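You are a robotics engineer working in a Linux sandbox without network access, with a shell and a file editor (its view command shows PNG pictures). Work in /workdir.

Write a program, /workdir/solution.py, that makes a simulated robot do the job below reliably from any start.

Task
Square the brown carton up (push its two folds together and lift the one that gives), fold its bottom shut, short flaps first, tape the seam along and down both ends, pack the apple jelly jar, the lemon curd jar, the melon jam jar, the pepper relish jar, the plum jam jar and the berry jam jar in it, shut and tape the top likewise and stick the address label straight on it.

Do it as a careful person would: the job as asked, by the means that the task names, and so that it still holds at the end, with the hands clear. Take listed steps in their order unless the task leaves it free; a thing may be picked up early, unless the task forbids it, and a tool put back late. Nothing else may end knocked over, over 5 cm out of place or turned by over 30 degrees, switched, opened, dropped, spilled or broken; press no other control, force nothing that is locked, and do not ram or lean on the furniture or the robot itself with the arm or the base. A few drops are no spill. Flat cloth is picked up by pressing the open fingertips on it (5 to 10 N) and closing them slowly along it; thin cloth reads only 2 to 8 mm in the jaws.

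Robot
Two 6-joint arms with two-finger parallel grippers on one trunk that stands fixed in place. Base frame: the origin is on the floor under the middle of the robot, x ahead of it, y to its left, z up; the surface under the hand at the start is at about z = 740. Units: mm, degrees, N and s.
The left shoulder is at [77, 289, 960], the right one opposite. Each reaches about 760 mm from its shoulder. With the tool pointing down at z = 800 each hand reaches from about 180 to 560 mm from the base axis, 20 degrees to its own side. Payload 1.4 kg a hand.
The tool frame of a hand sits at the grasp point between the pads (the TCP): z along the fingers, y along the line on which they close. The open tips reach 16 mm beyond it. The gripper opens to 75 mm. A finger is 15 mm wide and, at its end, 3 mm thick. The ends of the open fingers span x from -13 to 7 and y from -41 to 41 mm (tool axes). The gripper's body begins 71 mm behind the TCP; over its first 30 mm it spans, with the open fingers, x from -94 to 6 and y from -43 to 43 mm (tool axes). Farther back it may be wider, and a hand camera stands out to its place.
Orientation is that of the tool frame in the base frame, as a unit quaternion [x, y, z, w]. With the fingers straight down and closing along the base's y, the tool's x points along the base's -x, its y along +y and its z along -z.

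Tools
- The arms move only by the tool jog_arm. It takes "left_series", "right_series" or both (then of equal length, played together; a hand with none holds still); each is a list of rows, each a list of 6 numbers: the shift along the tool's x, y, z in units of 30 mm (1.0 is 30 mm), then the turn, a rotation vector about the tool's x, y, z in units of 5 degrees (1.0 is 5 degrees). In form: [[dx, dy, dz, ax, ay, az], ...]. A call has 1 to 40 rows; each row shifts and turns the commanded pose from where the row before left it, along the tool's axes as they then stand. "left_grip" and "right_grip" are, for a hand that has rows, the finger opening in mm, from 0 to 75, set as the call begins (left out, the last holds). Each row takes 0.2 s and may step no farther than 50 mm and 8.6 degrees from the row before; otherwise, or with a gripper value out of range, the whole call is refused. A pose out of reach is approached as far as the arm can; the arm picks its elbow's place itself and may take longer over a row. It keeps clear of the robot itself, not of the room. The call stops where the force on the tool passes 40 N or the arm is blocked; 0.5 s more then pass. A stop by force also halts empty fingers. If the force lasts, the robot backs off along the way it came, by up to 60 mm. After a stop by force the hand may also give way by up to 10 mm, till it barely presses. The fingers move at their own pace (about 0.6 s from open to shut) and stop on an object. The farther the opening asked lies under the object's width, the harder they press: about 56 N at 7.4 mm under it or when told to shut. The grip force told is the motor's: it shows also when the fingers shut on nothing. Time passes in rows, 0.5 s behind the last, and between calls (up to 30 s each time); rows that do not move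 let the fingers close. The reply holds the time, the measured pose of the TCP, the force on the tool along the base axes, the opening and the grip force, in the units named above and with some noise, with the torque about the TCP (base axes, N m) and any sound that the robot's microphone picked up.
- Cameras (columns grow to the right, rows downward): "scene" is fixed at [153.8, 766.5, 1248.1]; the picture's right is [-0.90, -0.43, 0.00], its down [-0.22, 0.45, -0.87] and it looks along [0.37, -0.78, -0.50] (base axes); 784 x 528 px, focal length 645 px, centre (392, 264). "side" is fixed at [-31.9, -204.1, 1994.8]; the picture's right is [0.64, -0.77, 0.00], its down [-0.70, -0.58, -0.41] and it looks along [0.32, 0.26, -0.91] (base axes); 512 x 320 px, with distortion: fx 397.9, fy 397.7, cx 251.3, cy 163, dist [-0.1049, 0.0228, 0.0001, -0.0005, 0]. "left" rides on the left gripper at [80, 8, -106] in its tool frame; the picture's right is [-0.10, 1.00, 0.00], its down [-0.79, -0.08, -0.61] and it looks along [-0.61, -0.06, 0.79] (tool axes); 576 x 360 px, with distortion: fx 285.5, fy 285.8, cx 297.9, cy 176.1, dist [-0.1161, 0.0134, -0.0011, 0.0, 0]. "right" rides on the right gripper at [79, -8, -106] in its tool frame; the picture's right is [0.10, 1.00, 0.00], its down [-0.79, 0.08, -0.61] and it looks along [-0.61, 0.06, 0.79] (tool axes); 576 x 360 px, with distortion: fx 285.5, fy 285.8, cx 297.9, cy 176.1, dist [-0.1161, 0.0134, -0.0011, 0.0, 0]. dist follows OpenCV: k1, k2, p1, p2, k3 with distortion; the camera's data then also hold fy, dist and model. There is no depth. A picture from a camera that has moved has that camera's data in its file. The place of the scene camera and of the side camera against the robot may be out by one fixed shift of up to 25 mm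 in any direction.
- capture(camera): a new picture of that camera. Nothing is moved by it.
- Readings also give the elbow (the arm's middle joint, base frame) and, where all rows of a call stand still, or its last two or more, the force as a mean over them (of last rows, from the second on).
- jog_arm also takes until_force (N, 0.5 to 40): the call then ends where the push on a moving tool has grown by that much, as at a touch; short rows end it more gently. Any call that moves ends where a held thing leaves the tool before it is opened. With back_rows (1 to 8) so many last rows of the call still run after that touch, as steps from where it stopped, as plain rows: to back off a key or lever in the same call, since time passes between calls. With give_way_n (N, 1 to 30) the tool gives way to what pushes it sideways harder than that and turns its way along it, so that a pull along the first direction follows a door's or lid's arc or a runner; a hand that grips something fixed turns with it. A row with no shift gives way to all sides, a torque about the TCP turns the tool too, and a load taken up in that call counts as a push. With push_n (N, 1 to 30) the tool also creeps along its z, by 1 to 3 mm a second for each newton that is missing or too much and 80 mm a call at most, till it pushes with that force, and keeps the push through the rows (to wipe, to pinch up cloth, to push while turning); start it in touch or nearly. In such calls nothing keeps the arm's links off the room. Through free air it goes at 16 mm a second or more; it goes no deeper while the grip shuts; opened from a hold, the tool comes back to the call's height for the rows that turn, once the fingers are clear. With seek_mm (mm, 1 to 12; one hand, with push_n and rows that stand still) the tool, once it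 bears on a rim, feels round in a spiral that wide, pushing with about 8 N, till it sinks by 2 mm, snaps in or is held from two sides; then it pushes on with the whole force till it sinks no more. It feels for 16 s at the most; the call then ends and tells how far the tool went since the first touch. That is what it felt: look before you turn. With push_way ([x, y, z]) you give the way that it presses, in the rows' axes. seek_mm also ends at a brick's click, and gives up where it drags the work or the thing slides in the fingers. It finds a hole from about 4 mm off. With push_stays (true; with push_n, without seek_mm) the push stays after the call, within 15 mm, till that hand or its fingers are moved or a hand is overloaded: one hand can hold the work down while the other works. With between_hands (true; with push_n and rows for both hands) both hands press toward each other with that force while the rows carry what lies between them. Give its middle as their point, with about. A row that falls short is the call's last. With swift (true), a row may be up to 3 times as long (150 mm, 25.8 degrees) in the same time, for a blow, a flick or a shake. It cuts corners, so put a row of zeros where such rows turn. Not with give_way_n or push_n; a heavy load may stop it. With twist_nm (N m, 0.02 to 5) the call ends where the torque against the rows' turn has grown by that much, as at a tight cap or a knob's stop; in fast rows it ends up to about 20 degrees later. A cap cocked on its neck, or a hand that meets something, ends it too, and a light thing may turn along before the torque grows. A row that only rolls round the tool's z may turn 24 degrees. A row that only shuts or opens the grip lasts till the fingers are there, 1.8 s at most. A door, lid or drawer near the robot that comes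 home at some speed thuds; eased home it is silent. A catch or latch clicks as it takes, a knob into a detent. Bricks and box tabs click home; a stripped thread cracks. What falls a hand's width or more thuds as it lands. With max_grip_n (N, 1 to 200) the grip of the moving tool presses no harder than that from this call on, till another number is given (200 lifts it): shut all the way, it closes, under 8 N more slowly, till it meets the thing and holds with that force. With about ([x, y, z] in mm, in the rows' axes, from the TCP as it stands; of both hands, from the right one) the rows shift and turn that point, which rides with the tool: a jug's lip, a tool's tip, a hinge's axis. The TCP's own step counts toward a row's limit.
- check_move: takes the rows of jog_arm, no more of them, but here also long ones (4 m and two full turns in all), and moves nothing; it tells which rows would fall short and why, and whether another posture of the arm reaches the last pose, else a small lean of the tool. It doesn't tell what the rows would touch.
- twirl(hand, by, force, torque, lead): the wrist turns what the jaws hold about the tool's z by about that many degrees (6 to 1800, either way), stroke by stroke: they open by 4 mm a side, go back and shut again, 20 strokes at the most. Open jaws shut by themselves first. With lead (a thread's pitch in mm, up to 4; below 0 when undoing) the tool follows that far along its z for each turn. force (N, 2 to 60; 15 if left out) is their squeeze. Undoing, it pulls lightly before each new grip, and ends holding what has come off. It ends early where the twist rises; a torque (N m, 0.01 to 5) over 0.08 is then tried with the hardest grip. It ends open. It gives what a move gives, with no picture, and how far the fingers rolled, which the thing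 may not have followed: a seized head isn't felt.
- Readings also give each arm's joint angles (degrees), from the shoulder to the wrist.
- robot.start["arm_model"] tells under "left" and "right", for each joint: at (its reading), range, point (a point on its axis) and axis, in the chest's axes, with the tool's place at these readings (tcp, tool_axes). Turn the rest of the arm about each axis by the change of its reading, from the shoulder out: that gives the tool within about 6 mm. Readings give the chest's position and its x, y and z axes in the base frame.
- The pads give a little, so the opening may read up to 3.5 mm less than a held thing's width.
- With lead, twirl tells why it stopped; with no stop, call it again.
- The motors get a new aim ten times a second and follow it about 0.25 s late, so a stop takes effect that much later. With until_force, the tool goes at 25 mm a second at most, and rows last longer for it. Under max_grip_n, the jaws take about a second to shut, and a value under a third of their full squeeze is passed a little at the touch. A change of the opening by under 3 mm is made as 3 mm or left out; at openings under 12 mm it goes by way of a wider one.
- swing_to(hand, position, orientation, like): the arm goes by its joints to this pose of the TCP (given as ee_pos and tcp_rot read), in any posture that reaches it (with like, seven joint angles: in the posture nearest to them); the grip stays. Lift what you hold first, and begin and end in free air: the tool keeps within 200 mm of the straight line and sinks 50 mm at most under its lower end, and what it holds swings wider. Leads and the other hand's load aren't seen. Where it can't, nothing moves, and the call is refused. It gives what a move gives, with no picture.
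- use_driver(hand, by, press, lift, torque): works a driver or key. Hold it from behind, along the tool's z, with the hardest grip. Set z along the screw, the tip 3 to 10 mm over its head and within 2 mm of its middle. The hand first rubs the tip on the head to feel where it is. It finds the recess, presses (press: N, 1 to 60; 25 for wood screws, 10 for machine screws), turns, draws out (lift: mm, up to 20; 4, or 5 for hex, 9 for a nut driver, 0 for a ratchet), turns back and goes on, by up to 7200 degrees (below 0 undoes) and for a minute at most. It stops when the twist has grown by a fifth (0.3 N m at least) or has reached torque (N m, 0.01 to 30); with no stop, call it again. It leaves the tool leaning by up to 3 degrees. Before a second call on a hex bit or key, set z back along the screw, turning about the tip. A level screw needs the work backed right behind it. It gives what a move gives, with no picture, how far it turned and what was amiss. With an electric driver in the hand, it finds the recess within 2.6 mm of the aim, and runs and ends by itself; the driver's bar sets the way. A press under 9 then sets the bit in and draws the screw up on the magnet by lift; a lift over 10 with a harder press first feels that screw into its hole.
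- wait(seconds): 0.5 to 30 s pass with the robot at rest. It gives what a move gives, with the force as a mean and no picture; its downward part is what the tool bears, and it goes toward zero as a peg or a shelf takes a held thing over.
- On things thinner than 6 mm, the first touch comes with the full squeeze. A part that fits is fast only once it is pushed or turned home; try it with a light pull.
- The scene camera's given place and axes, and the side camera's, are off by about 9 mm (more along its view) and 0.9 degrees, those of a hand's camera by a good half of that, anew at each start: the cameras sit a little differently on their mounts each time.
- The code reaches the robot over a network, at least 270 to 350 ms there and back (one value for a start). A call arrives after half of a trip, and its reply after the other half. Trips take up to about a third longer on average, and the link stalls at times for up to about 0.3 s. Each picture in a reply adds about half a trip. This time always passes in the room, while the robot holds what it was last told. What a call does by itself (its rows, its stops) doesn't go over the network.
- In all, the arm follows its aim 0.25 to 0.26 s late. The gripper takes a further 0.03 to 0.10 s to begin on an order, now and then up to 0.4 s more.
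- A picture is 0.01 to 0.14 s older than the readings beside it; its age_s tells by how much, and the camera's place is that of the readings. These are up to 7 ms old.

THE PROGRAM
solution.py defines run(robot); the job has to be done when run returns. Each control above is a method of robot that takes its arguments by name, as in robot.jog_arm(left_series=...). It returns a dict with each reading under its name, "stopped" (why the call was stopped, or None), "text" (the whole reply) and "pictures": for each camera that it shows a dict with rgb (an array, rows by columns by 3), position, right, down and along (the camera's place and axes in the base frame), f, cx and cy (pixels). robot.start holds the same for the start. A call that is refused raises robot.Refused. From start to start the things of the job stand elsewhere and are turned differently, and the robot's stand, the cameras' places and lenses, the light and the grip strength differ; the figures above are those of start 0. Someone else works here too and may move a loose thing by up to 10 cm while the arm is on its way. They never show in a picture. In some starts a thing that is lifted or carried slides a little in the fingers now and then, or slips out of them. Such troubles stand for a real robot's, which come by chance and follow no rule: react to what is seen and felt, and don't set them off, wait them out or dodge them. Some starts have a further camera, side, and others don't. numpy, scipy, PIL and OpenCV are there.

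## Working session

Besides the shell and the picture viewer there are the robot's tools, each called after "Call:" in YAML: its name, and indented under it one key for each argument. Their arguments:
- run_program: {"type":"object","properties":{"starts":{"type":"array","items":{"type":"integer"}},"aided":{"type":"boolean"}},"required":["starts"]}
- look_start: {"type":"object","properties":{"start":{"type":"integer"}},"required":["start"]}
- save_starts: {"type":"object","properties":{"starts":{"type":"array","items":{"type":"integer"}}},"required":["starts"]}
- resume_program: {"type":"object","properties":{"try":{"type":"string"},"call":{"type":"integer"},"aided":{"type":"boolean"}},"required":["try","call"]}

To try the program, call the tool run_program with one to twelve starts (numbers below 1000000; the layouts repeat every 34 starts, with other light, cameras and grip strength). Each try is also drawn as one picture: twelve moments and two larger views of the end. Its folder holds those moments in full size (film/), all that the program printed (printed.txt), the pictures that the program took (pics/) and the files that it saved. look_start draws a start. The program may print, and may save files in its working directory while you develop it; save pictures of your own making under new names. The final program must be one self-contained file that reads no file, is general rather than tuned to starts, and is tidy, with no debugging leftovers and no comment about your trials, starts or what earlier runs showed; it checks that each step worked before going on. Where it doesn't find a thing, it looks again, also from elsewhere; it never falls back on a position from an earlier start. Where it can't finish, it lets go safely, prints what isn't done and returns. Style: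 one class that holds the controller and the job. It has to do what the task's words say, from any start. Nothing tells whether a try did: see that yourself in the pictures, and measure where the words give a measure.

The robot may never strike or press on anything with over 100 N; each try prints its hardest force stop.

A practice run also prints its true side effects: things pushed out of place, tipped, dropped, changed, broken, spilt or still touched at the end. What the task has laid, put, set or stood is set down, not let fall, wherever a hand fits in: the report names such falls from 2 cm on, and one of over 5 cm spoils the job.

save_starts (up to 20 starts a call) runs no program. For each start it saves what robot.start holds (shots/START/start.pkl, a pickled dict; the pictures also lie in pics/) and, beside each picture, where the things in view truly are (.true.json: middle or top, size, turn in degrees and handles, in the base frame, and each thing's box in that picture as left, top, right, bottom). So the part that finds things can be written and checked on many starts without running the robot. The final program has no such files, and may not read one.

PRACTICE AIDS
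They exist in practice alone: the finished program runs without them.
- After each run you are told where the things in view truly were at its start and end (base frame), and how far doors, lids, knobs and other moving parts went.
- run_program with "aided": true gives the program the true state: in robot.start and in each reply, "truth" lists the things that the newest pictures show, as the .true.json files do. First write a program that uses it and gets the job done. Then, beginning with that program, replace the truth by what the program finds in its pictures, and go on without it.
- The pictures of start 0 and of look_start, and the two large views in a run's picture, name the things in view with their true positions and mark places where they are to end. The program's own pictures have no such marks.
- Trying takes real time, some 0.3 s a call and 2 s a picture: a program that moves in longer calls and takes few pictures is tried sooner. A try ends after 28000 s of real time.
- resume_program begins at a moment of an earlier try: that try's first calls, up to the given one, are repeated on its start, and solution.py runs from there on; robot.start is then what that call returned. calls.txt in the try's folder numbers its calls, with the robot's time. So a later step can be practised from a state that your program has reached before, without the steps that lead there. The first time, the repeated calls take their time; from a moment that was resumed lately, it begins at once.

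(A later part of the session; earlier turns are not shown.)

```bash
            steps.append((between, within(between, *grip_point) + Z * up * bool(turned), yaw, rolls[0] - turned * t))
        return steps

    def clasp_room(self, steps):
        return min(min(self.room_for(carton_blocks(carton), ["carton"]) for carton, *_ in steps[::3]),
                   *(self.room(hand, 50, ["carton", "table"])(*(clasp(hand, *step[1:], off) for step, off in
                     ((steps[0], 25), (steps[5], 0), (steps[9], 0), (steps[-1], 25)))) for hand in HANDS))

    def carry_between_hands(self, steps):
        for hand in HANDS:
            self.travel(hand, clasp(hand, *steps[0][1:], 25), grip=50)
        self.settle(*HANDS)
        self.move({hand: [clasp(hand, *steps[0][1:], 5), clasp(hand, *steps[0][1:], 1, 8)] for hand in HANDS}, step=4)
        self.move({hand: [clasp(hand, *step[1:], 1, 8) for step in steps[1:]] for hand in HANDS}, step=8, swing=3)
        self.carton = steps[-1][0]
        self.move({hand: [clasp(hand, *steps[-1][1:], off) for off in (4, 25)] for hand in HANDS}, step=8)

    def quarter_turn(self, grip_point, rolls):
        """Tip the carton a quarter turn away from the robot."""
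        self.park("left")
        self.track("right")
        wanted = self.work_spot(90).centre[:2]
        goals = sorted(map(np.array, product(range(340, 461, 20), range(-100, 141, 20))), key=lambda goal: np.linalg.norm(goal - wanted))
        plans = [self.clasps(self.carton, goal, grip_point, rolls) for goal in goals if goal[0] > self.places["table edge"][0] + 50]
        self.carry_between_hands(next((plan for plan in plans if self.clasp_room(plan) > 10), None) or max(plans, key=self.clasp_room))

    def tip_over(self):
        self.quarter_turn(vec(0, -15, 0), (62, -28))

    def set_upright(self):
        self.quarter_turn(vec(0, 0, -22), (58, -32))
        self.carton = upright(*self.carton.centre[:2], lower=90)

    def shift(self, goal):
        """Slide the upright carton to a place between both hands, unless it is there."""
        for _ in range(3):
            self.park("left")
            self.track("right")
            if np.linalg.norm(self.carton.centre[:2] - goal) < 16 and abs(heading(self.carton)) < 6:
                return
            plans = [self.clasps(self.carton, goal, vec(0, 0, up), (roll, roll)) for up in (10, 30) for roll in (40, 60, 80)]
            self.carry_between_hands(max(plans, key=self.clasp_room))
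        raise self.Failed("the carton does not go to its place")

    def centre(self):
        self.shift(self.work_spot(90).centre[:2])

    # ------------------------------------------------------------ the label

    def label_ways(self, label):
        """The way to pinch the label's free end, and to peel it off."""
        edge = vec(*label[:2], LABEL_HEIGHT - 9) - rz(label[2]) @ X * LABEL_SIZE[0] / 2
        return [level_hand(edge + rz(label[2]) @ vec(forth, 0, up), label[2]) for forth, up in
                ((-45, 60), (-30, 0), (14, 0), (14, 12), (5, 20), (-20, 30), (-40, 50), (-50, 90), (-50, 130))]

    def make_room_for_label(self):
        self.park("left")
        self.seek("right", "label")
        hand = np.vstack([arm_balls("right", inverse("right", *way[:2])[0], hand_balls("right", 44))
                          for way in self.label_ways(self.places["label"])])
        spots = [upright(x, y, 0, 90, 90) for x, y in product(range(350, 441, 15), range(-20, 201, 20))] + [self.carton]
        goal = max(spots, key=lambda carton: min(
            block_gap(hand, stacked(carton_blocks(carton))), self.room_for(carton_blocks(carton), ["carton"]),
            carton.centre[0] - self.places["table edge"][0] - 40) - np.linalg.norm(carton.centre - self.carton.centre) / 50)
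        self.shift(goal.centre[:2])

    def stick_label(self):
        """Lay the label along the back flap; the left hand presses it down while the right one slides out."""
        carton = self.carton
        self.approach("right", "label", lambda label: self.label_ways(label)[0], 44)
        _, before, pinch, *peel = self.label_ways(self.places["label"])
        self.go("right", before, exact=True)
        self.go("right", pinch, step=6)
        self.take("right", "address label", 0.35, balls=[0, 0, 60, 45])
        self.go("right", *peel, step=5)

        def laying(along, up):
            return level_hand(within(carton, along, 32, LONG_HINGE + 2 + up), heading(carton) + 90)

        def pressing(along, up, push=0):
            R = aimed(heading(carton) - 70, 20, Y)
            return place(within(carton, along, 32, LONG_HINGE + 2 + up), R, -Z * push)
        self.travel("right", laying(20, 100), exact=True)
        self.go("right", laying(20, 70), exact=True)
        self.go("right", laying(20, 58), laying(26, 45), laying(34, 25), laying(37, 8), step=5)
        self.carried["right"] = np.zeros((0, 4))
        self.travel("left", pressing(-40, 30), grip=0, exact=True)
        self.go("left", pressing(-40, 0, 4), pressing(-40, 0, 8), step=5)
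        self.go("left", pressing(-40, 15), pressing(-8, 25), pressing(-8, 0, 4), pressing(-8, 0, 9), step=5)
        self.release("right", 10)
        self.go("right", *(laying(*stage) for stage in ((50, 10), (65, 10), (80, 12), (100, 20), (130, 40))), step=4)
        self.go("left", pressing(-8, 25), pressing(38, 25), pressing(38, 0, 4), pressing(38, 0, 8), step=5)
        self.go("left", pressing(38, 25), pressing(-60, 70), step=8)
E
cat > src/80_job.py <<'E'

    # ------------------------------------------------------------ the job

    def steps(self):
        def shutting(end):
            return [(f"fold the {end}'s right flap", lambda: self.fold_short_flap(RIGHT)),
                    (f"fold the {end}'s left flap", lambda: self.fold_short_flap(LEFT)),
                    (f"fold the {end}'s back flap", self.fold_back_flap),
                    (f"fold the {end}'s front flap", self.fold_front_flap),
                    (f"tack the {end}", self.tack),
                    (f"tape the {end}", self.tape)]
        return [("find the things", self.survey),
                ("move the jars aside", self.clear_table),
                ("square the carton up", self.square_up),
                ("stand the carton up", self.stand_up),
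                ("lay the tape gun ready", self.ready_gun),
                *shutting("bottom"),
                ("tip the carton over", self.tip_over),
                ("set the carton upright", self.set_upright),
                ("place the carton for packing", self.centre),
                ("pack the jars", self.pack),
                ("place the carton for shutting", self.centre),
                *shutting("top"),
                ("put the tape gun back", self.return_gun),
                ("make room for the label", self.make_room_for_label),
                ("stick the label on", self.stick_label),
                ("draw the hands back", lambda: self.park(*HANDS))]
E
python3 - <<'E'
import sys; sys.path.insert(0,'/workdir/tools')
from sub import *
sub('src/10_geometry.py',('import product','import product, takewhile'))
sub('src/39_poses.py',('ROLLER = vec(141.5, -50.5, GUN_MIDDLE)\n','''ROLLER = vec(141.5, -50.5, GUN_MIDDLE)
ON_TOP, ON_END = LONG_HINGE + 13.5, LONG / 2 + 16  # the roller's axis on the shut carton, from the carton's middle
ASIDE = -420.0  # jars wait to the right of this y
'''),
('def heading(','''def over(way, share=1.0):
    """Above and behind a way point, where the hand's camera sees what the hand is going for."""
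    return raised(backed(way, 40 * share), 40 * share)


def heading('''),
('def on_flap(','''def opening_shift(flat):
    """How far the carton slides to the right as it opens, to stay within the right hand's reach."""
    return np.clip(flat[1] - 70, 0, 150)


def opening_ways(flat, corner, squeeze=0, felt=None):
    """Both hands at the folds of the carton opened that far; felt tells where they met the folds."""
    (left, left_up), (right, right_up) = ((felt or {}).get(hand, (-6, 3)) for hand in HANDS)
    shift, climb = np.interp(corner, (55, 90), (0, opening_shift(flat))), np.interp(corner, (45, 58), (0, 12))
    rise = (SHORT - 2) * sin(corner) - np.interp(corner, (50, 90), (0, 14))
    return {"left": at_fold("left", flat, left + shift + climb * cos(corner) / max(sin(corner), 0.5), left_up + climb,
                            np.interp(corner, (60, 90), (18, 34)), -squeeze * Y),
            "right": at_fold("right", flat, right - shift + SHORT * (1 - cos(corner)), right_up + rise,
                             np.interp(corner, (50, 90), (18, 28)), squeeze * Y)}


def opened(flat):
    """The lying carton as it springs back after the opening."""
    return resting(sheared(flat_carton(*(flat - opening_shift(flat) * Y)), 58))


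def on_flap('''),('for up in (38, 10))]','for up in (38, 12))]'))
E
./build.sh; python3 -c "import packer"; wc -l packer.py
```

```text
1922 packer.py
```

```bash
cd /workdir; ls; cat build.sh; wc -l src/*; cat src/10_geometry* src/20_model*
```

```text
__pycache__
build.sh
dev.py
exp1.py
lib.py
old
packer.py
pics
runs
shots
solution.py
src
start0
tmp
tools
vis.py
#!/bin/bash
cd /workdir; cat src/*.py > packer.py
  182 src/10_geometry.py
   28 src/20_model.py
   99 src/30_shapes.py
  120 src/33_things.py
  231 src/36_vision.py
   23 src/38_kinds.py
  175 src/39_poses.py
  239 src/40_motion.py
  243 src/50_seeing.py
   54 src/55_watching.py
   99 src/60_jars.py
  116 src/65_opening.py
  179 src/70_shutting.py
  107 src/75_turning.py
   27 src/80_job.py
 1922 total
"""Erect a flat carton, tape its bottom, pack six jars in it, tape its top and label it."""
import re
from collections import namedtuple
from functools import lru_cache
from itertools import product, takewhile

import cv2
import numpy as np
from scipy import ndimage
from scipy.optimize import least_squares
from scipy.sparse.csgraph import dijkstra
from scipy.spatial.transform import Rotation

# ---------------------------------------------------------------- the robot (mm, degrees, N)

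HANDS = ("left", "right")
OTHER = {"left": "right", "right": "left"}
SIDE = {"left": 1, "right": -1}
LOW = np.array([-148.0, -88, 2, -88, 2, -118])
HIGH = np.array([173.0, 118, 175, 88, 178, 118])
UPPER_ARM, WRIST_LINK = 264.0, 74.0
FOREARM = np.array([245.0, 0, 60])
HAND_OFFSET = np.array([44.0, 0, 166.3])
FLANGE = np.array([[0.0, 0, 1], [0, 1, 0], [-1, 0, 0]])
GIVE = np.degrees(1 / np.array([80.0, 80, 80, 10, 10, 10]))  # servo give, degrees per N m
FRICTION = np.array([0.35, 0.9, 1.0, 1.0, 0.65, 0.6])  # how far a joint rests short of its aim
# What the motors do not read: the links' give to a push and to their weight, in degrees per N m,
# and the gears' play, which goes with the load or else against the motion.
FLEX = np.array([0.09, 0.08, 0.08, 0.2, 0.2, 0.2])
SAG = np.array([0, 0.03, 0, 0.26, 0, 0])
LASH = np.array([0, 0.15, 0.15, 0.13, 0.14, 0.09])
PLAY = np.array([0.15, 0.06, 0.01, 0.01, 0.06, 0.07])
LINK_MASS = (1.4, 1.0, 0.45, 0.4, 0.7)
TIP = np.array([-3.0, 0, 16])
DOWN = np.diag([-1.0, 1, -1])
X, Y, Z = np.eye(3)
NONE = np.zeros(3)

# A point of a path: the TCP's pose, and the force that the hand exerts at a point of the tool.
Way = namedtuple("Way", "p R force at", defaults=(NONE, TIP))


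def vec(*values):
    return np.array(values, float)


def unit(v):
    v = np.asarray(v, float)
    return v / np.linalg.norm(v, axis=-1, keepdims=True)


def cross(a, b):
    return np.array([a[1] * b[2] - a[2] * b[1], a[2] * b[0] - a[0] * b[2], a[0] * b[1] - a[1] * b[0]])


def cos(angle):
    return np.cos(np.radians(angle))


def sin(angle):
    return np.sin(np.radians(angle))


def atan(y, x):
    return np.degrees(np.arctan2(y, x))


def wrap(angle, period=360):
    return (angle + period / 2) % period - period / 2


def rx(angle):
    c, s = cos(angle), sin(angle)
    return np.array([[1, 0, 0], [0, c, -s], [0, s, c]])


def ry(angle):
    c, s = cos(angle), sin(angle)
    return np.array([[c, 0, s], [0, 1, 0], [-s, 0, c]])


def rz(angle):
    c, s = cos(angle), sin(angle)
    return np.array([[c, -s, 0], [s, c, 0], [0, 0, 1]])


def turn(rotation_vector):
    return cv2.Rodrigues(np.radians(np.asarray(rotation_vector, float)))[0]


def turn_of(R):
    return np.degrees(Rotation.from_matrix(R).as_rotvec())


def frame(z, y):
    """The axes whose z is given and whose y is as near as may be to the given one."""
    z = unit(z)
    y = unit(y - z * (z @ y))
    return np.column_stack([cross(y, z), y, z])


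def lean(azimuth, tilt, roll=0):
    """The axes of a tool that points down, tilted toward an azimuth, with its camera behind it."""
    return rz(azimuth) @ ry(-tilt) @ DOWN @ rz(roll)


def place(point, R, force=NONE, at=TIP):
    """The way point that brings the tool's point `at` to `point`."""
    at = np.asarray(at, float)
    return Way(np.asarray(point, float) - R @ at, R, np.asarray(force, float), at)


def blend(a, b, t):
    """Between two way points, with the second one's tool point on a straight line."""
    R = a.R @ turn(turn_of(a.R.T @ b.R) * t)
    point = (1 - t) * (a.p + a.R @ b.at) + t * (b.p + b.R @ b.at)
    return place(point, R, (1 - t) * a.force + t * b.force, b.at)


def shoulder(hand):
    return vec(60, 300 * SIDE[hand], 960)


def chain(hand, q):
    """The TCP's pose, and a point on each joint's axis with that axis."""
    s = SIDE[hand]
    R1 = rz(-s * q[0])
    p2 = shoulder(hand) + 20 * R1[:, 0]
    p3 = p2 + UPPER_ARM * (R1 @ ry(q[1]))[:, 2]
    p4 = p3 + R1 @ ry(q[1] + q[2] - 90) @ FOREARM
    R4 = R1 @ ry(q[1] + q[2] + q[3] - 90)
    p5 = p4 + WRIST_LINK * R4[:, 0]
    R5 = R4 @ rz(s * (q[4] - 90))
    R = R5 @ rx(-s * q[5]) @ FLANGE
    points = np.array([shoulder(hand), p2, p3, p4, p5, p5])
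    axes = np.array([-s * Z, R1[:, 1], R1[:, 1], R1[:, 1], s * R4[:, 2], -s * R5[:, 0]])
    return p5 + R @ HAND_OFFSET, R, points, axes


def forward(hand, q):
    return chain(hand, q)[:2]


def inverse(hand, p, R):
    """Joint angles for a pose, and how many degrees are left to the nearest limit."""
    s = SIDE[hand]
    w = p - R @ HAND_OFFSET - shoulder(hand)
    azimuth = atan(w[1], w[0])
    R1 = rz(azimuth)
    z = R1.T @ R[:, 2]
    yaw = np.degrees(np.arcsin(np.clip(z[1], -1, 1)))
    pitch = wrap(atan(-z[2], z[0]) - 60) + 60
    out = np.hypot(w[0], w[1]) - 20 - WRIST_LINK * cos(pitch)
    up = w[2] + WRIST_LINK * sin(pitch)
    a, b = UPPER_ARM, np.linalg.norm(FOREARM)
    beyond = np.hypot(out, up) - a - b
    d = np.clip(np.hypot(out, up), 20, a + b - 1e-6)
    q2 = atan(out, up) - np.degrees(np.arccos(np.clip((a * a + d * d - b * b) / (2 * a * d), -1, 1)))
    bend = 180 - np.degrees(np.arccos(np.clip((a * a + b * b - d * d) / (2 * a * b), -1, 1)))
    q3 = bend + atan(FOREARM[2], FOREARM[0])
    M = (R1 @ ry(pitch) @ rz(yaw)).T @ R @ FLANGE.T
    q = vec(-s * azimuth, q2, q3, pitch - q2 - q3 + 90, 90 + s * yaw, -s * atan(M[2, 1], M[1, 1]))
    stretch = (bend - 10) / 2 if beyond < 0 else -5 - beyond
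    return q, min((q - LOW).min(), (HIGH - q).min(), stretch)


def torques(hand, q, force, at):
    """Joint torques (N m) with which the arm exerts a force at a point of its tool."""
    p, R, points, axes = chain(hand, q)
    return (np.cross(p + R @ at - points, force) * axes).sum(1) / 1000


def weight_torques(hand, q):
    """Joint torques (N m) that the arm's own weight puts on it."""
    _, R, points, axes = chain(hand, q)
    middles = (points[1:4] + points[2:5]) / 2
    centres = np.vstack([middles, points[4], points[4] + R @ vec(5, 0, 70)])
    arms = centres[None] - points[:, None]
    moments = arms[..., 0] * axes[:, 1:2] - arms[..., 1] * axes[:, 0:1]
    return (np.triu(np.ones((6, 6)))[:, 1:] * moments) @ LINK_MASS * 9.81e-3




def droop(hand, q, effort):
    """How far the links stand from their motors under their weight and the torques that they exert."""
    weight = weight_torques(hand, q)
    return SAG * weight - FLEX * effort + LASH * np.tanh((weight - effort) / 0.05)


# What a start leaves unknown about an arm: its joints' zeros, the place and the tilt of its foot,
# and the place and the turn of its camera.
OFFSET, FOOT, TILT, MOUNT = slice(0, 6), slice(6, 9), slice(9, 12), slice(12, 18)
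ARM_SPREAD = np.r_[1.2, 1.5, 1.5, 2.5, 1.7, 2.2, [6.0] * 3, 0.4, 0.4, 0, [5.0] * 3, [0.5] * 3]
SCENE_SPREAD = vec(15, 15, 15, 0.8, 0.8, 0.8)
# The edges that outline the tip of an open finger in its hand's camera, in tool axes.
FINGER_EDGES = vec([[5, 37.5, 16.2], [-4, 37.5, 15.6]], [[-4, 37.5, 15.6], [-11, 37.5, 8.8]],
                   [[6.2, 40.5, 13.5], [6.2, 44.7, -8.5]])
FINGERS = np.array([FINGER_EDGES * (1, -1, 1), FINGER_EDGES])


def true_pose(hand, q, error):
    (p, R), tilt = forward(hand, q + error[OFFSET]), turn(error[TILT])
    return shoulder(hand) + error[FOOT] + tilt @ (p - shoulder(hand)), tilt @ R


def true_inverse(hand, p, R, error):
    tilt = turn(error[TILT])
    q = inverse(hand, shoulder(hand) + tilt.T @ (p - shoulder(hand) - error[FOOT]), tilt.T @ R)[0]
    return q - error[OFFSET]
```

```bash
cd /workdir; cat src/30_shapes* src/33_things*
```

```text
# ---------------------------------------------------------------- shapes, to keep clear of things

Block = namedtuple("Block", "centre axes half")
TABLE = 740.0
CLEAR = 25.0
ROBOT_BODY = [Block(vec(0, 0, 790), np.eye(3), vec(175, 430, 50)), Block(vec(-50, 0, 1200), np.eye(3), vec(70, 70, 400))]
ROBOT_BODY += [Block(shoulder(hand) - 60 * Z, np.eye(3), vec(45, 45, 70)) for hand in HANDS]
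TABLE_TOP = Block(vec(500, 0, TABLE - 500), np.eye(3), vec(2000, 2000, 500))


def hand_balls(hand, opening):
    """Balls (x, y, z, radius) that fill the fingers, the gripper and the camera, in tool axes."""
    finger = [(-3, 1, 9, 8), (-5, 3, -8, 10), (-7, 5, -28, 13), (-28, 6, -38, 12), (-8, 8, -48, 14),
              (-50, 8, -54, 13), (-10, 24, -68, 16), (-44, 22, -68, 16), (-78, 22, -68, 16)]
    balls = [(x, s * (opening / 2 + y), z, r) for x, y, z, r in finger for s in (-1, 1)]
    balls += [(x, y, -87, 21) for x in (-14, -44, -74) for y in (-24, 24)]
    side = 8 * SIDE[hand]
    return np.array(balls + [(-44, 0, -120, 32), (-44, 0, -160, 34), (12, side, -135, 14),
                             (45, side, -128, 12), (80, side, -115, 22)], float)


def moved(balls, p, R):
    return np.column_stack([p + balls[:, :3] @ R.T, balls[:, 3]])


def arm_balls(hand, q, balls):
    """The hand's balls and the arm's in the base frame."""
    p, R, points, axes = chain(hand, q)
    links = [points[4] + SIDE[hand] * axes[4] * 50, points[3], (points[3] + points[4]) / 2]
    links += list(np.linspace(points[3], points[2], 7)[1:]) + list(np.linspace(points[2], points[1], 6)[1:-1])
    return np.vstack([moved(balls, p, R), np.column_stack([links, np.full(len(links), 37.0)])])


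def gap(a, b):
    """The least distance between two sets of balls."""
    return (np.linalg.norm(a[:, None, :3] - b[:, :3], axis=2) - a[:, None, 3] - b[:, 3]).min()


def stacked(blocks):
    return [np.array(part) for part in zip(*blocks)]


def block_gap(balls, stack):
    """The least distance between balls and stacked blocks."""
    centres, axes, halves = stack
    out = np.abs((balls[None, :, :3] - centres[:, None]) @ axes) - halves[:, None]
    return (np.linalg.norm(np.maximum(out, 0), axis=2) + np.minimum(out.max(2), 0) - balls[:, 3]).min()


def hits(eye, points, blocks):
    """Which rays from an eye through points meet a block."""
    centres, axes, halves = stacked(blocks)
    start, along = (eye - centres)[:, None] @ axes, (points - eye) @ axes + 1e-9
    middle, half = -start / along, halves[:, None] / np.abs(along)
    return ((middle - half).max(2) < (middle + half).min(2)).any(0)


def standing(place_on_table, yaw, size):
    """A block that stands on the table."""
    return Block(vec(*place_on_table[:2], TABLE + size[2] / 2), rz(yaw), vec(*size) / 2)


def route(start, goal, clearance, extra):
    """Joint waypoints of a short path between two postures that keeps CLEAR, or less near its
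    ends where they have less. `extra` are postures worth passing through."""
    weights = vec(1, 1, 1, 0.5, 0.5, 0.3)
    ends = [(q, clearance(q) - 2) for q in (start, goal)]

    def free(q, need):
        return clearance(q) >= min(need, *(c + np.linalg.norm((q - end) * weights) for end, c in ends))

    def passable(a, b, need):
        count = 2 + int(np.linalg.norm((b - a) * weights) / 2)
        return all(free(a + (b - a) * t, need) for t in rng.permutation(np.linspace(0, 1, count + 1)[1:-1]))

    rng = np.random.default_rng(0)
    for need, samples in ((CLEAR, 0), (CLEAR, 80), (CLEAR / 2, 160), (3, 240)):
        drawn = [start + (goal - start) * np.clip(rng.uniform(-0.3, 1.3), 0, 1)
                 + rng.normal(size=6) * rng.uniform(3, 25) for _ in range(samples)]
        nodes = np.array([start, goal] + [q for q in np.clip(extra + drawn, LOW + 4, HIGH - 4) if free(q, need)])
        cost = np.linalg.norm((nodes[:, None] - nodes) * weights, axis=2) + 5
        known = set()
        for _ in range(400):
            before = dijkstra(cost, indices=1, return_predecessors=True)[1]
            if before[0] < 0:
                break
            path = [0]
            while path[-1] != 1:
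                path.append(before[path[-1]])
            for a, b in zip(path, path[1:]):
                if (a, b) not in known and not passable(nodes[a], nodes[b], need):
                    cost[a, b] = cost[b, a] = 0
                    break
                known.add((a, b))
            else:
                return nodes[path]
    return None


# ---------------------------------------------------------------- the things

# A shape is a set of points on a thing's edges with the edges' directions. If it has blocks, what
# counts of it in a picture is their silhouette; else it is a level outline that runs anticlockwise.
Shape = namedtuple("Shape", "points along blocks", defaults=((),))

LONG, SHORT, CARD, FLAP = 210.0, 150.0, 4.0, 75.0
LONG_HINGE, SHORT_HINGE = 51.5, 47.5  # from the middle of the walls, along the carton's axis
JAR_TOP = TABLE + 43
LABEL_SIZE, LABEL_HEIGHT = vec(114, 76), TABLE + 75

# The carton's axes run to the right along the front wall, across to the back wall, and along the
# walls' creases to the end that is worked on. `corner` is the angle between the front and the left
# wall; `upper` and `lower` tell how far the flaps of that end and of the other one are folded in.
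Carton = namedtuple("Carton", "centre axes corner upper lower")
LEFT, RIGHT, FRONT, BACK = range(4)


def walls(carton):
    """For the left, right, front and back wall: its middle, its outward and its level direction."""
    e, n, _ = carton.axes.T
    side, out = e * cos(carton.corner) + n * sin(carton.corner), e * sin(carton.corner) - n * cos(carton.corner)
    return [(carton.centre + to + outward * CARD / 2, outward, level) for to, outward, level in
            ((-e * LONG / 2, -out, side), (e * LONG / 2, out, side), (-side * SHORT / 2, -n, e), (side * SHORT / 2, n, e))]


def carton_blocks(carton):
    blocks, axis = [], carton.axes[:, 2]
    for k, (middle, out, level) in enumerate(walls(carton)):
        half, hinge = ((SHORT / 2, SHORT_HINGE), (LONG / 2, LONG_HINGE))[k // 2]
        blocks.append(Block(middle, np.column_stack([level, axis, out]), vec(half - 1, hinge, CARD / 2)))
        for end, fold in ((axis, carton.upper[k]), (-axis, carton.lower[k])):
            up, face = end * cos(fold) - out * sin(fold), out * cos(fold) + end * sin(fold)
            blocks.append(Block(middle + end * hinge + up * FLAP / 2, np.column_stack([level, up, face]),
                                vec(half - 3, FLAP / 2, CARD / 2)))
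    return blocks


def resting(carton):
    """The carton raised or lowered till it rests on the table."""
    lowest = min(b.centre[2] - np.abs(b.axes[2]) @ b.half for b in carton_blocks(carton))
    return carton._replace(centre=carton.centre + Z * (TABLE - lowest))


def flat_carton(x, y, yaw):
    """The flat carton; at yaw 0 its bottom flaps point to the robot."""
    return resting(Carton(vec(x, y, 0), rz(yaw) @ np.column_stack([-Y, Z, -X]), 2.0, np.zeros(4), np.zeros(4)))


def upright(x, y, yaw=0, upper=0, lower=0):
    """The squared carton with an end up; at yaw 0 its front wall faces the robot."""
    axes = rz(yaw) @ np.column_stack([-Y, X, Z])
    return resting(Carton(vec(x, y, 0), axes, 90.0, np.zeros(4) + upper, np.zeros(4) + lower))


def changed(carton, change):
    """The carton shifted in x and y, turned, sheared, and with its upper flaps folded further."""
    return resting(Carton(carton.centre + vec(*change[:2], 0), rz(change[2]) @ carton.axes,
                          carton.corner + change[3], carton.upper + change[4:8], carton.lower))


def block_shape(blocks, spacing=18):
    """Blocks with points along their edges, but for the short ones."""
    edges = [line(*(b.centre + b.axes @ (b.half * np.roll((end, u, v), k)) for end in (-1, 1)), spacing)
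             for b in blocks for k in range(3) if b.half[k] > 5 for u in (-1, 1) for v in (-1, 1)]
    return joined(*edges)._replace(blocks=tuple(blocks))


def drum(centre, radius, half_height, count=3):
    """Blocks that make up an upright cylinder."""
    half = vec(radius, radius * np.tan(np.pi / 2 / count), half_height)
    return tuple(Block(centre, rz(k * 180 / count), half) for k in range(count))


def circle(centre, radius, count=24):
    angles = np.arange(count) * 360 / count
    out = np.column_stack([cos(angles), sin(angles), 0 * angles])
    return Shape(centre + radius * out, np.cross(Z, out))


def rectangle(centre, size, spacing=10):
    corners = vec([1, 1, 0], [-1, 1, 0], [-1, -1, 0], [1, -1, 0], [1, 1, 0]) * (*size, 0) / 2 + centre
    return joined(*(line(a, b, spacing) for a, b in zip(corners, corners[1:])))


def line(a, b, spacing=10):
    points = np.linspace(a, b, 3 + int(np.linalg.norm(b - a) / spacing))[1:-1]
    return Shape(points, np.tile(unit(b - a), (len(points), 1)))


def joined(*shapes):
    points, along, blocks = zip(*shapes)
    return Shape(np.vstack(points), np.vstack(along), sum(blocks, ()))


def placed_blocks(blocks, p, R):
    return tuple(Block(p + R @ b.centre, R @ b.axes, b.half) for b in blocks)


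def posed(shape, p, R):
    return Shape(p + shape.points @ R.T, shape.along @ R.T, placed_blocks(shape.blocks, p, R))


def placed(shape, x, y, yaw=0):
    return posed(shape, vec(x, y, 0), rz(yaw))


def mirrored(shape):
    """A level outline together with its mirror image in the plane x = 0."""
    return joined(shape, Shape(shape.points * (-1, 1, 1), shape.along * (1, -1, -1)))


# The lit upper face of the flat carton at yaw 0, and the slits between the flaps of its upper layer.
FLAT_OUTLINE = mirrored(joined(*(line(vec(*a), vec(*b), 8) for a, b in (
    ((0, -181.2, 752), (50, -181.2, 752)), ((56, -177.3, 753), (124, -177.3, 753)),
    ((126.6, -174, 753), (126.6, 24, 753)), ((126.2, 36, 745), (126.2, 174, 745)),
    ((120, 177.3, 747.7), (56, 177.3, 747.7)), ((50, 181.2, 746.5), (0, 181.2, 746.5))))))
FLAT_SLITS = mirrored(line(vec(58, 30, 752), vec(118, 30, 752), 5))
```

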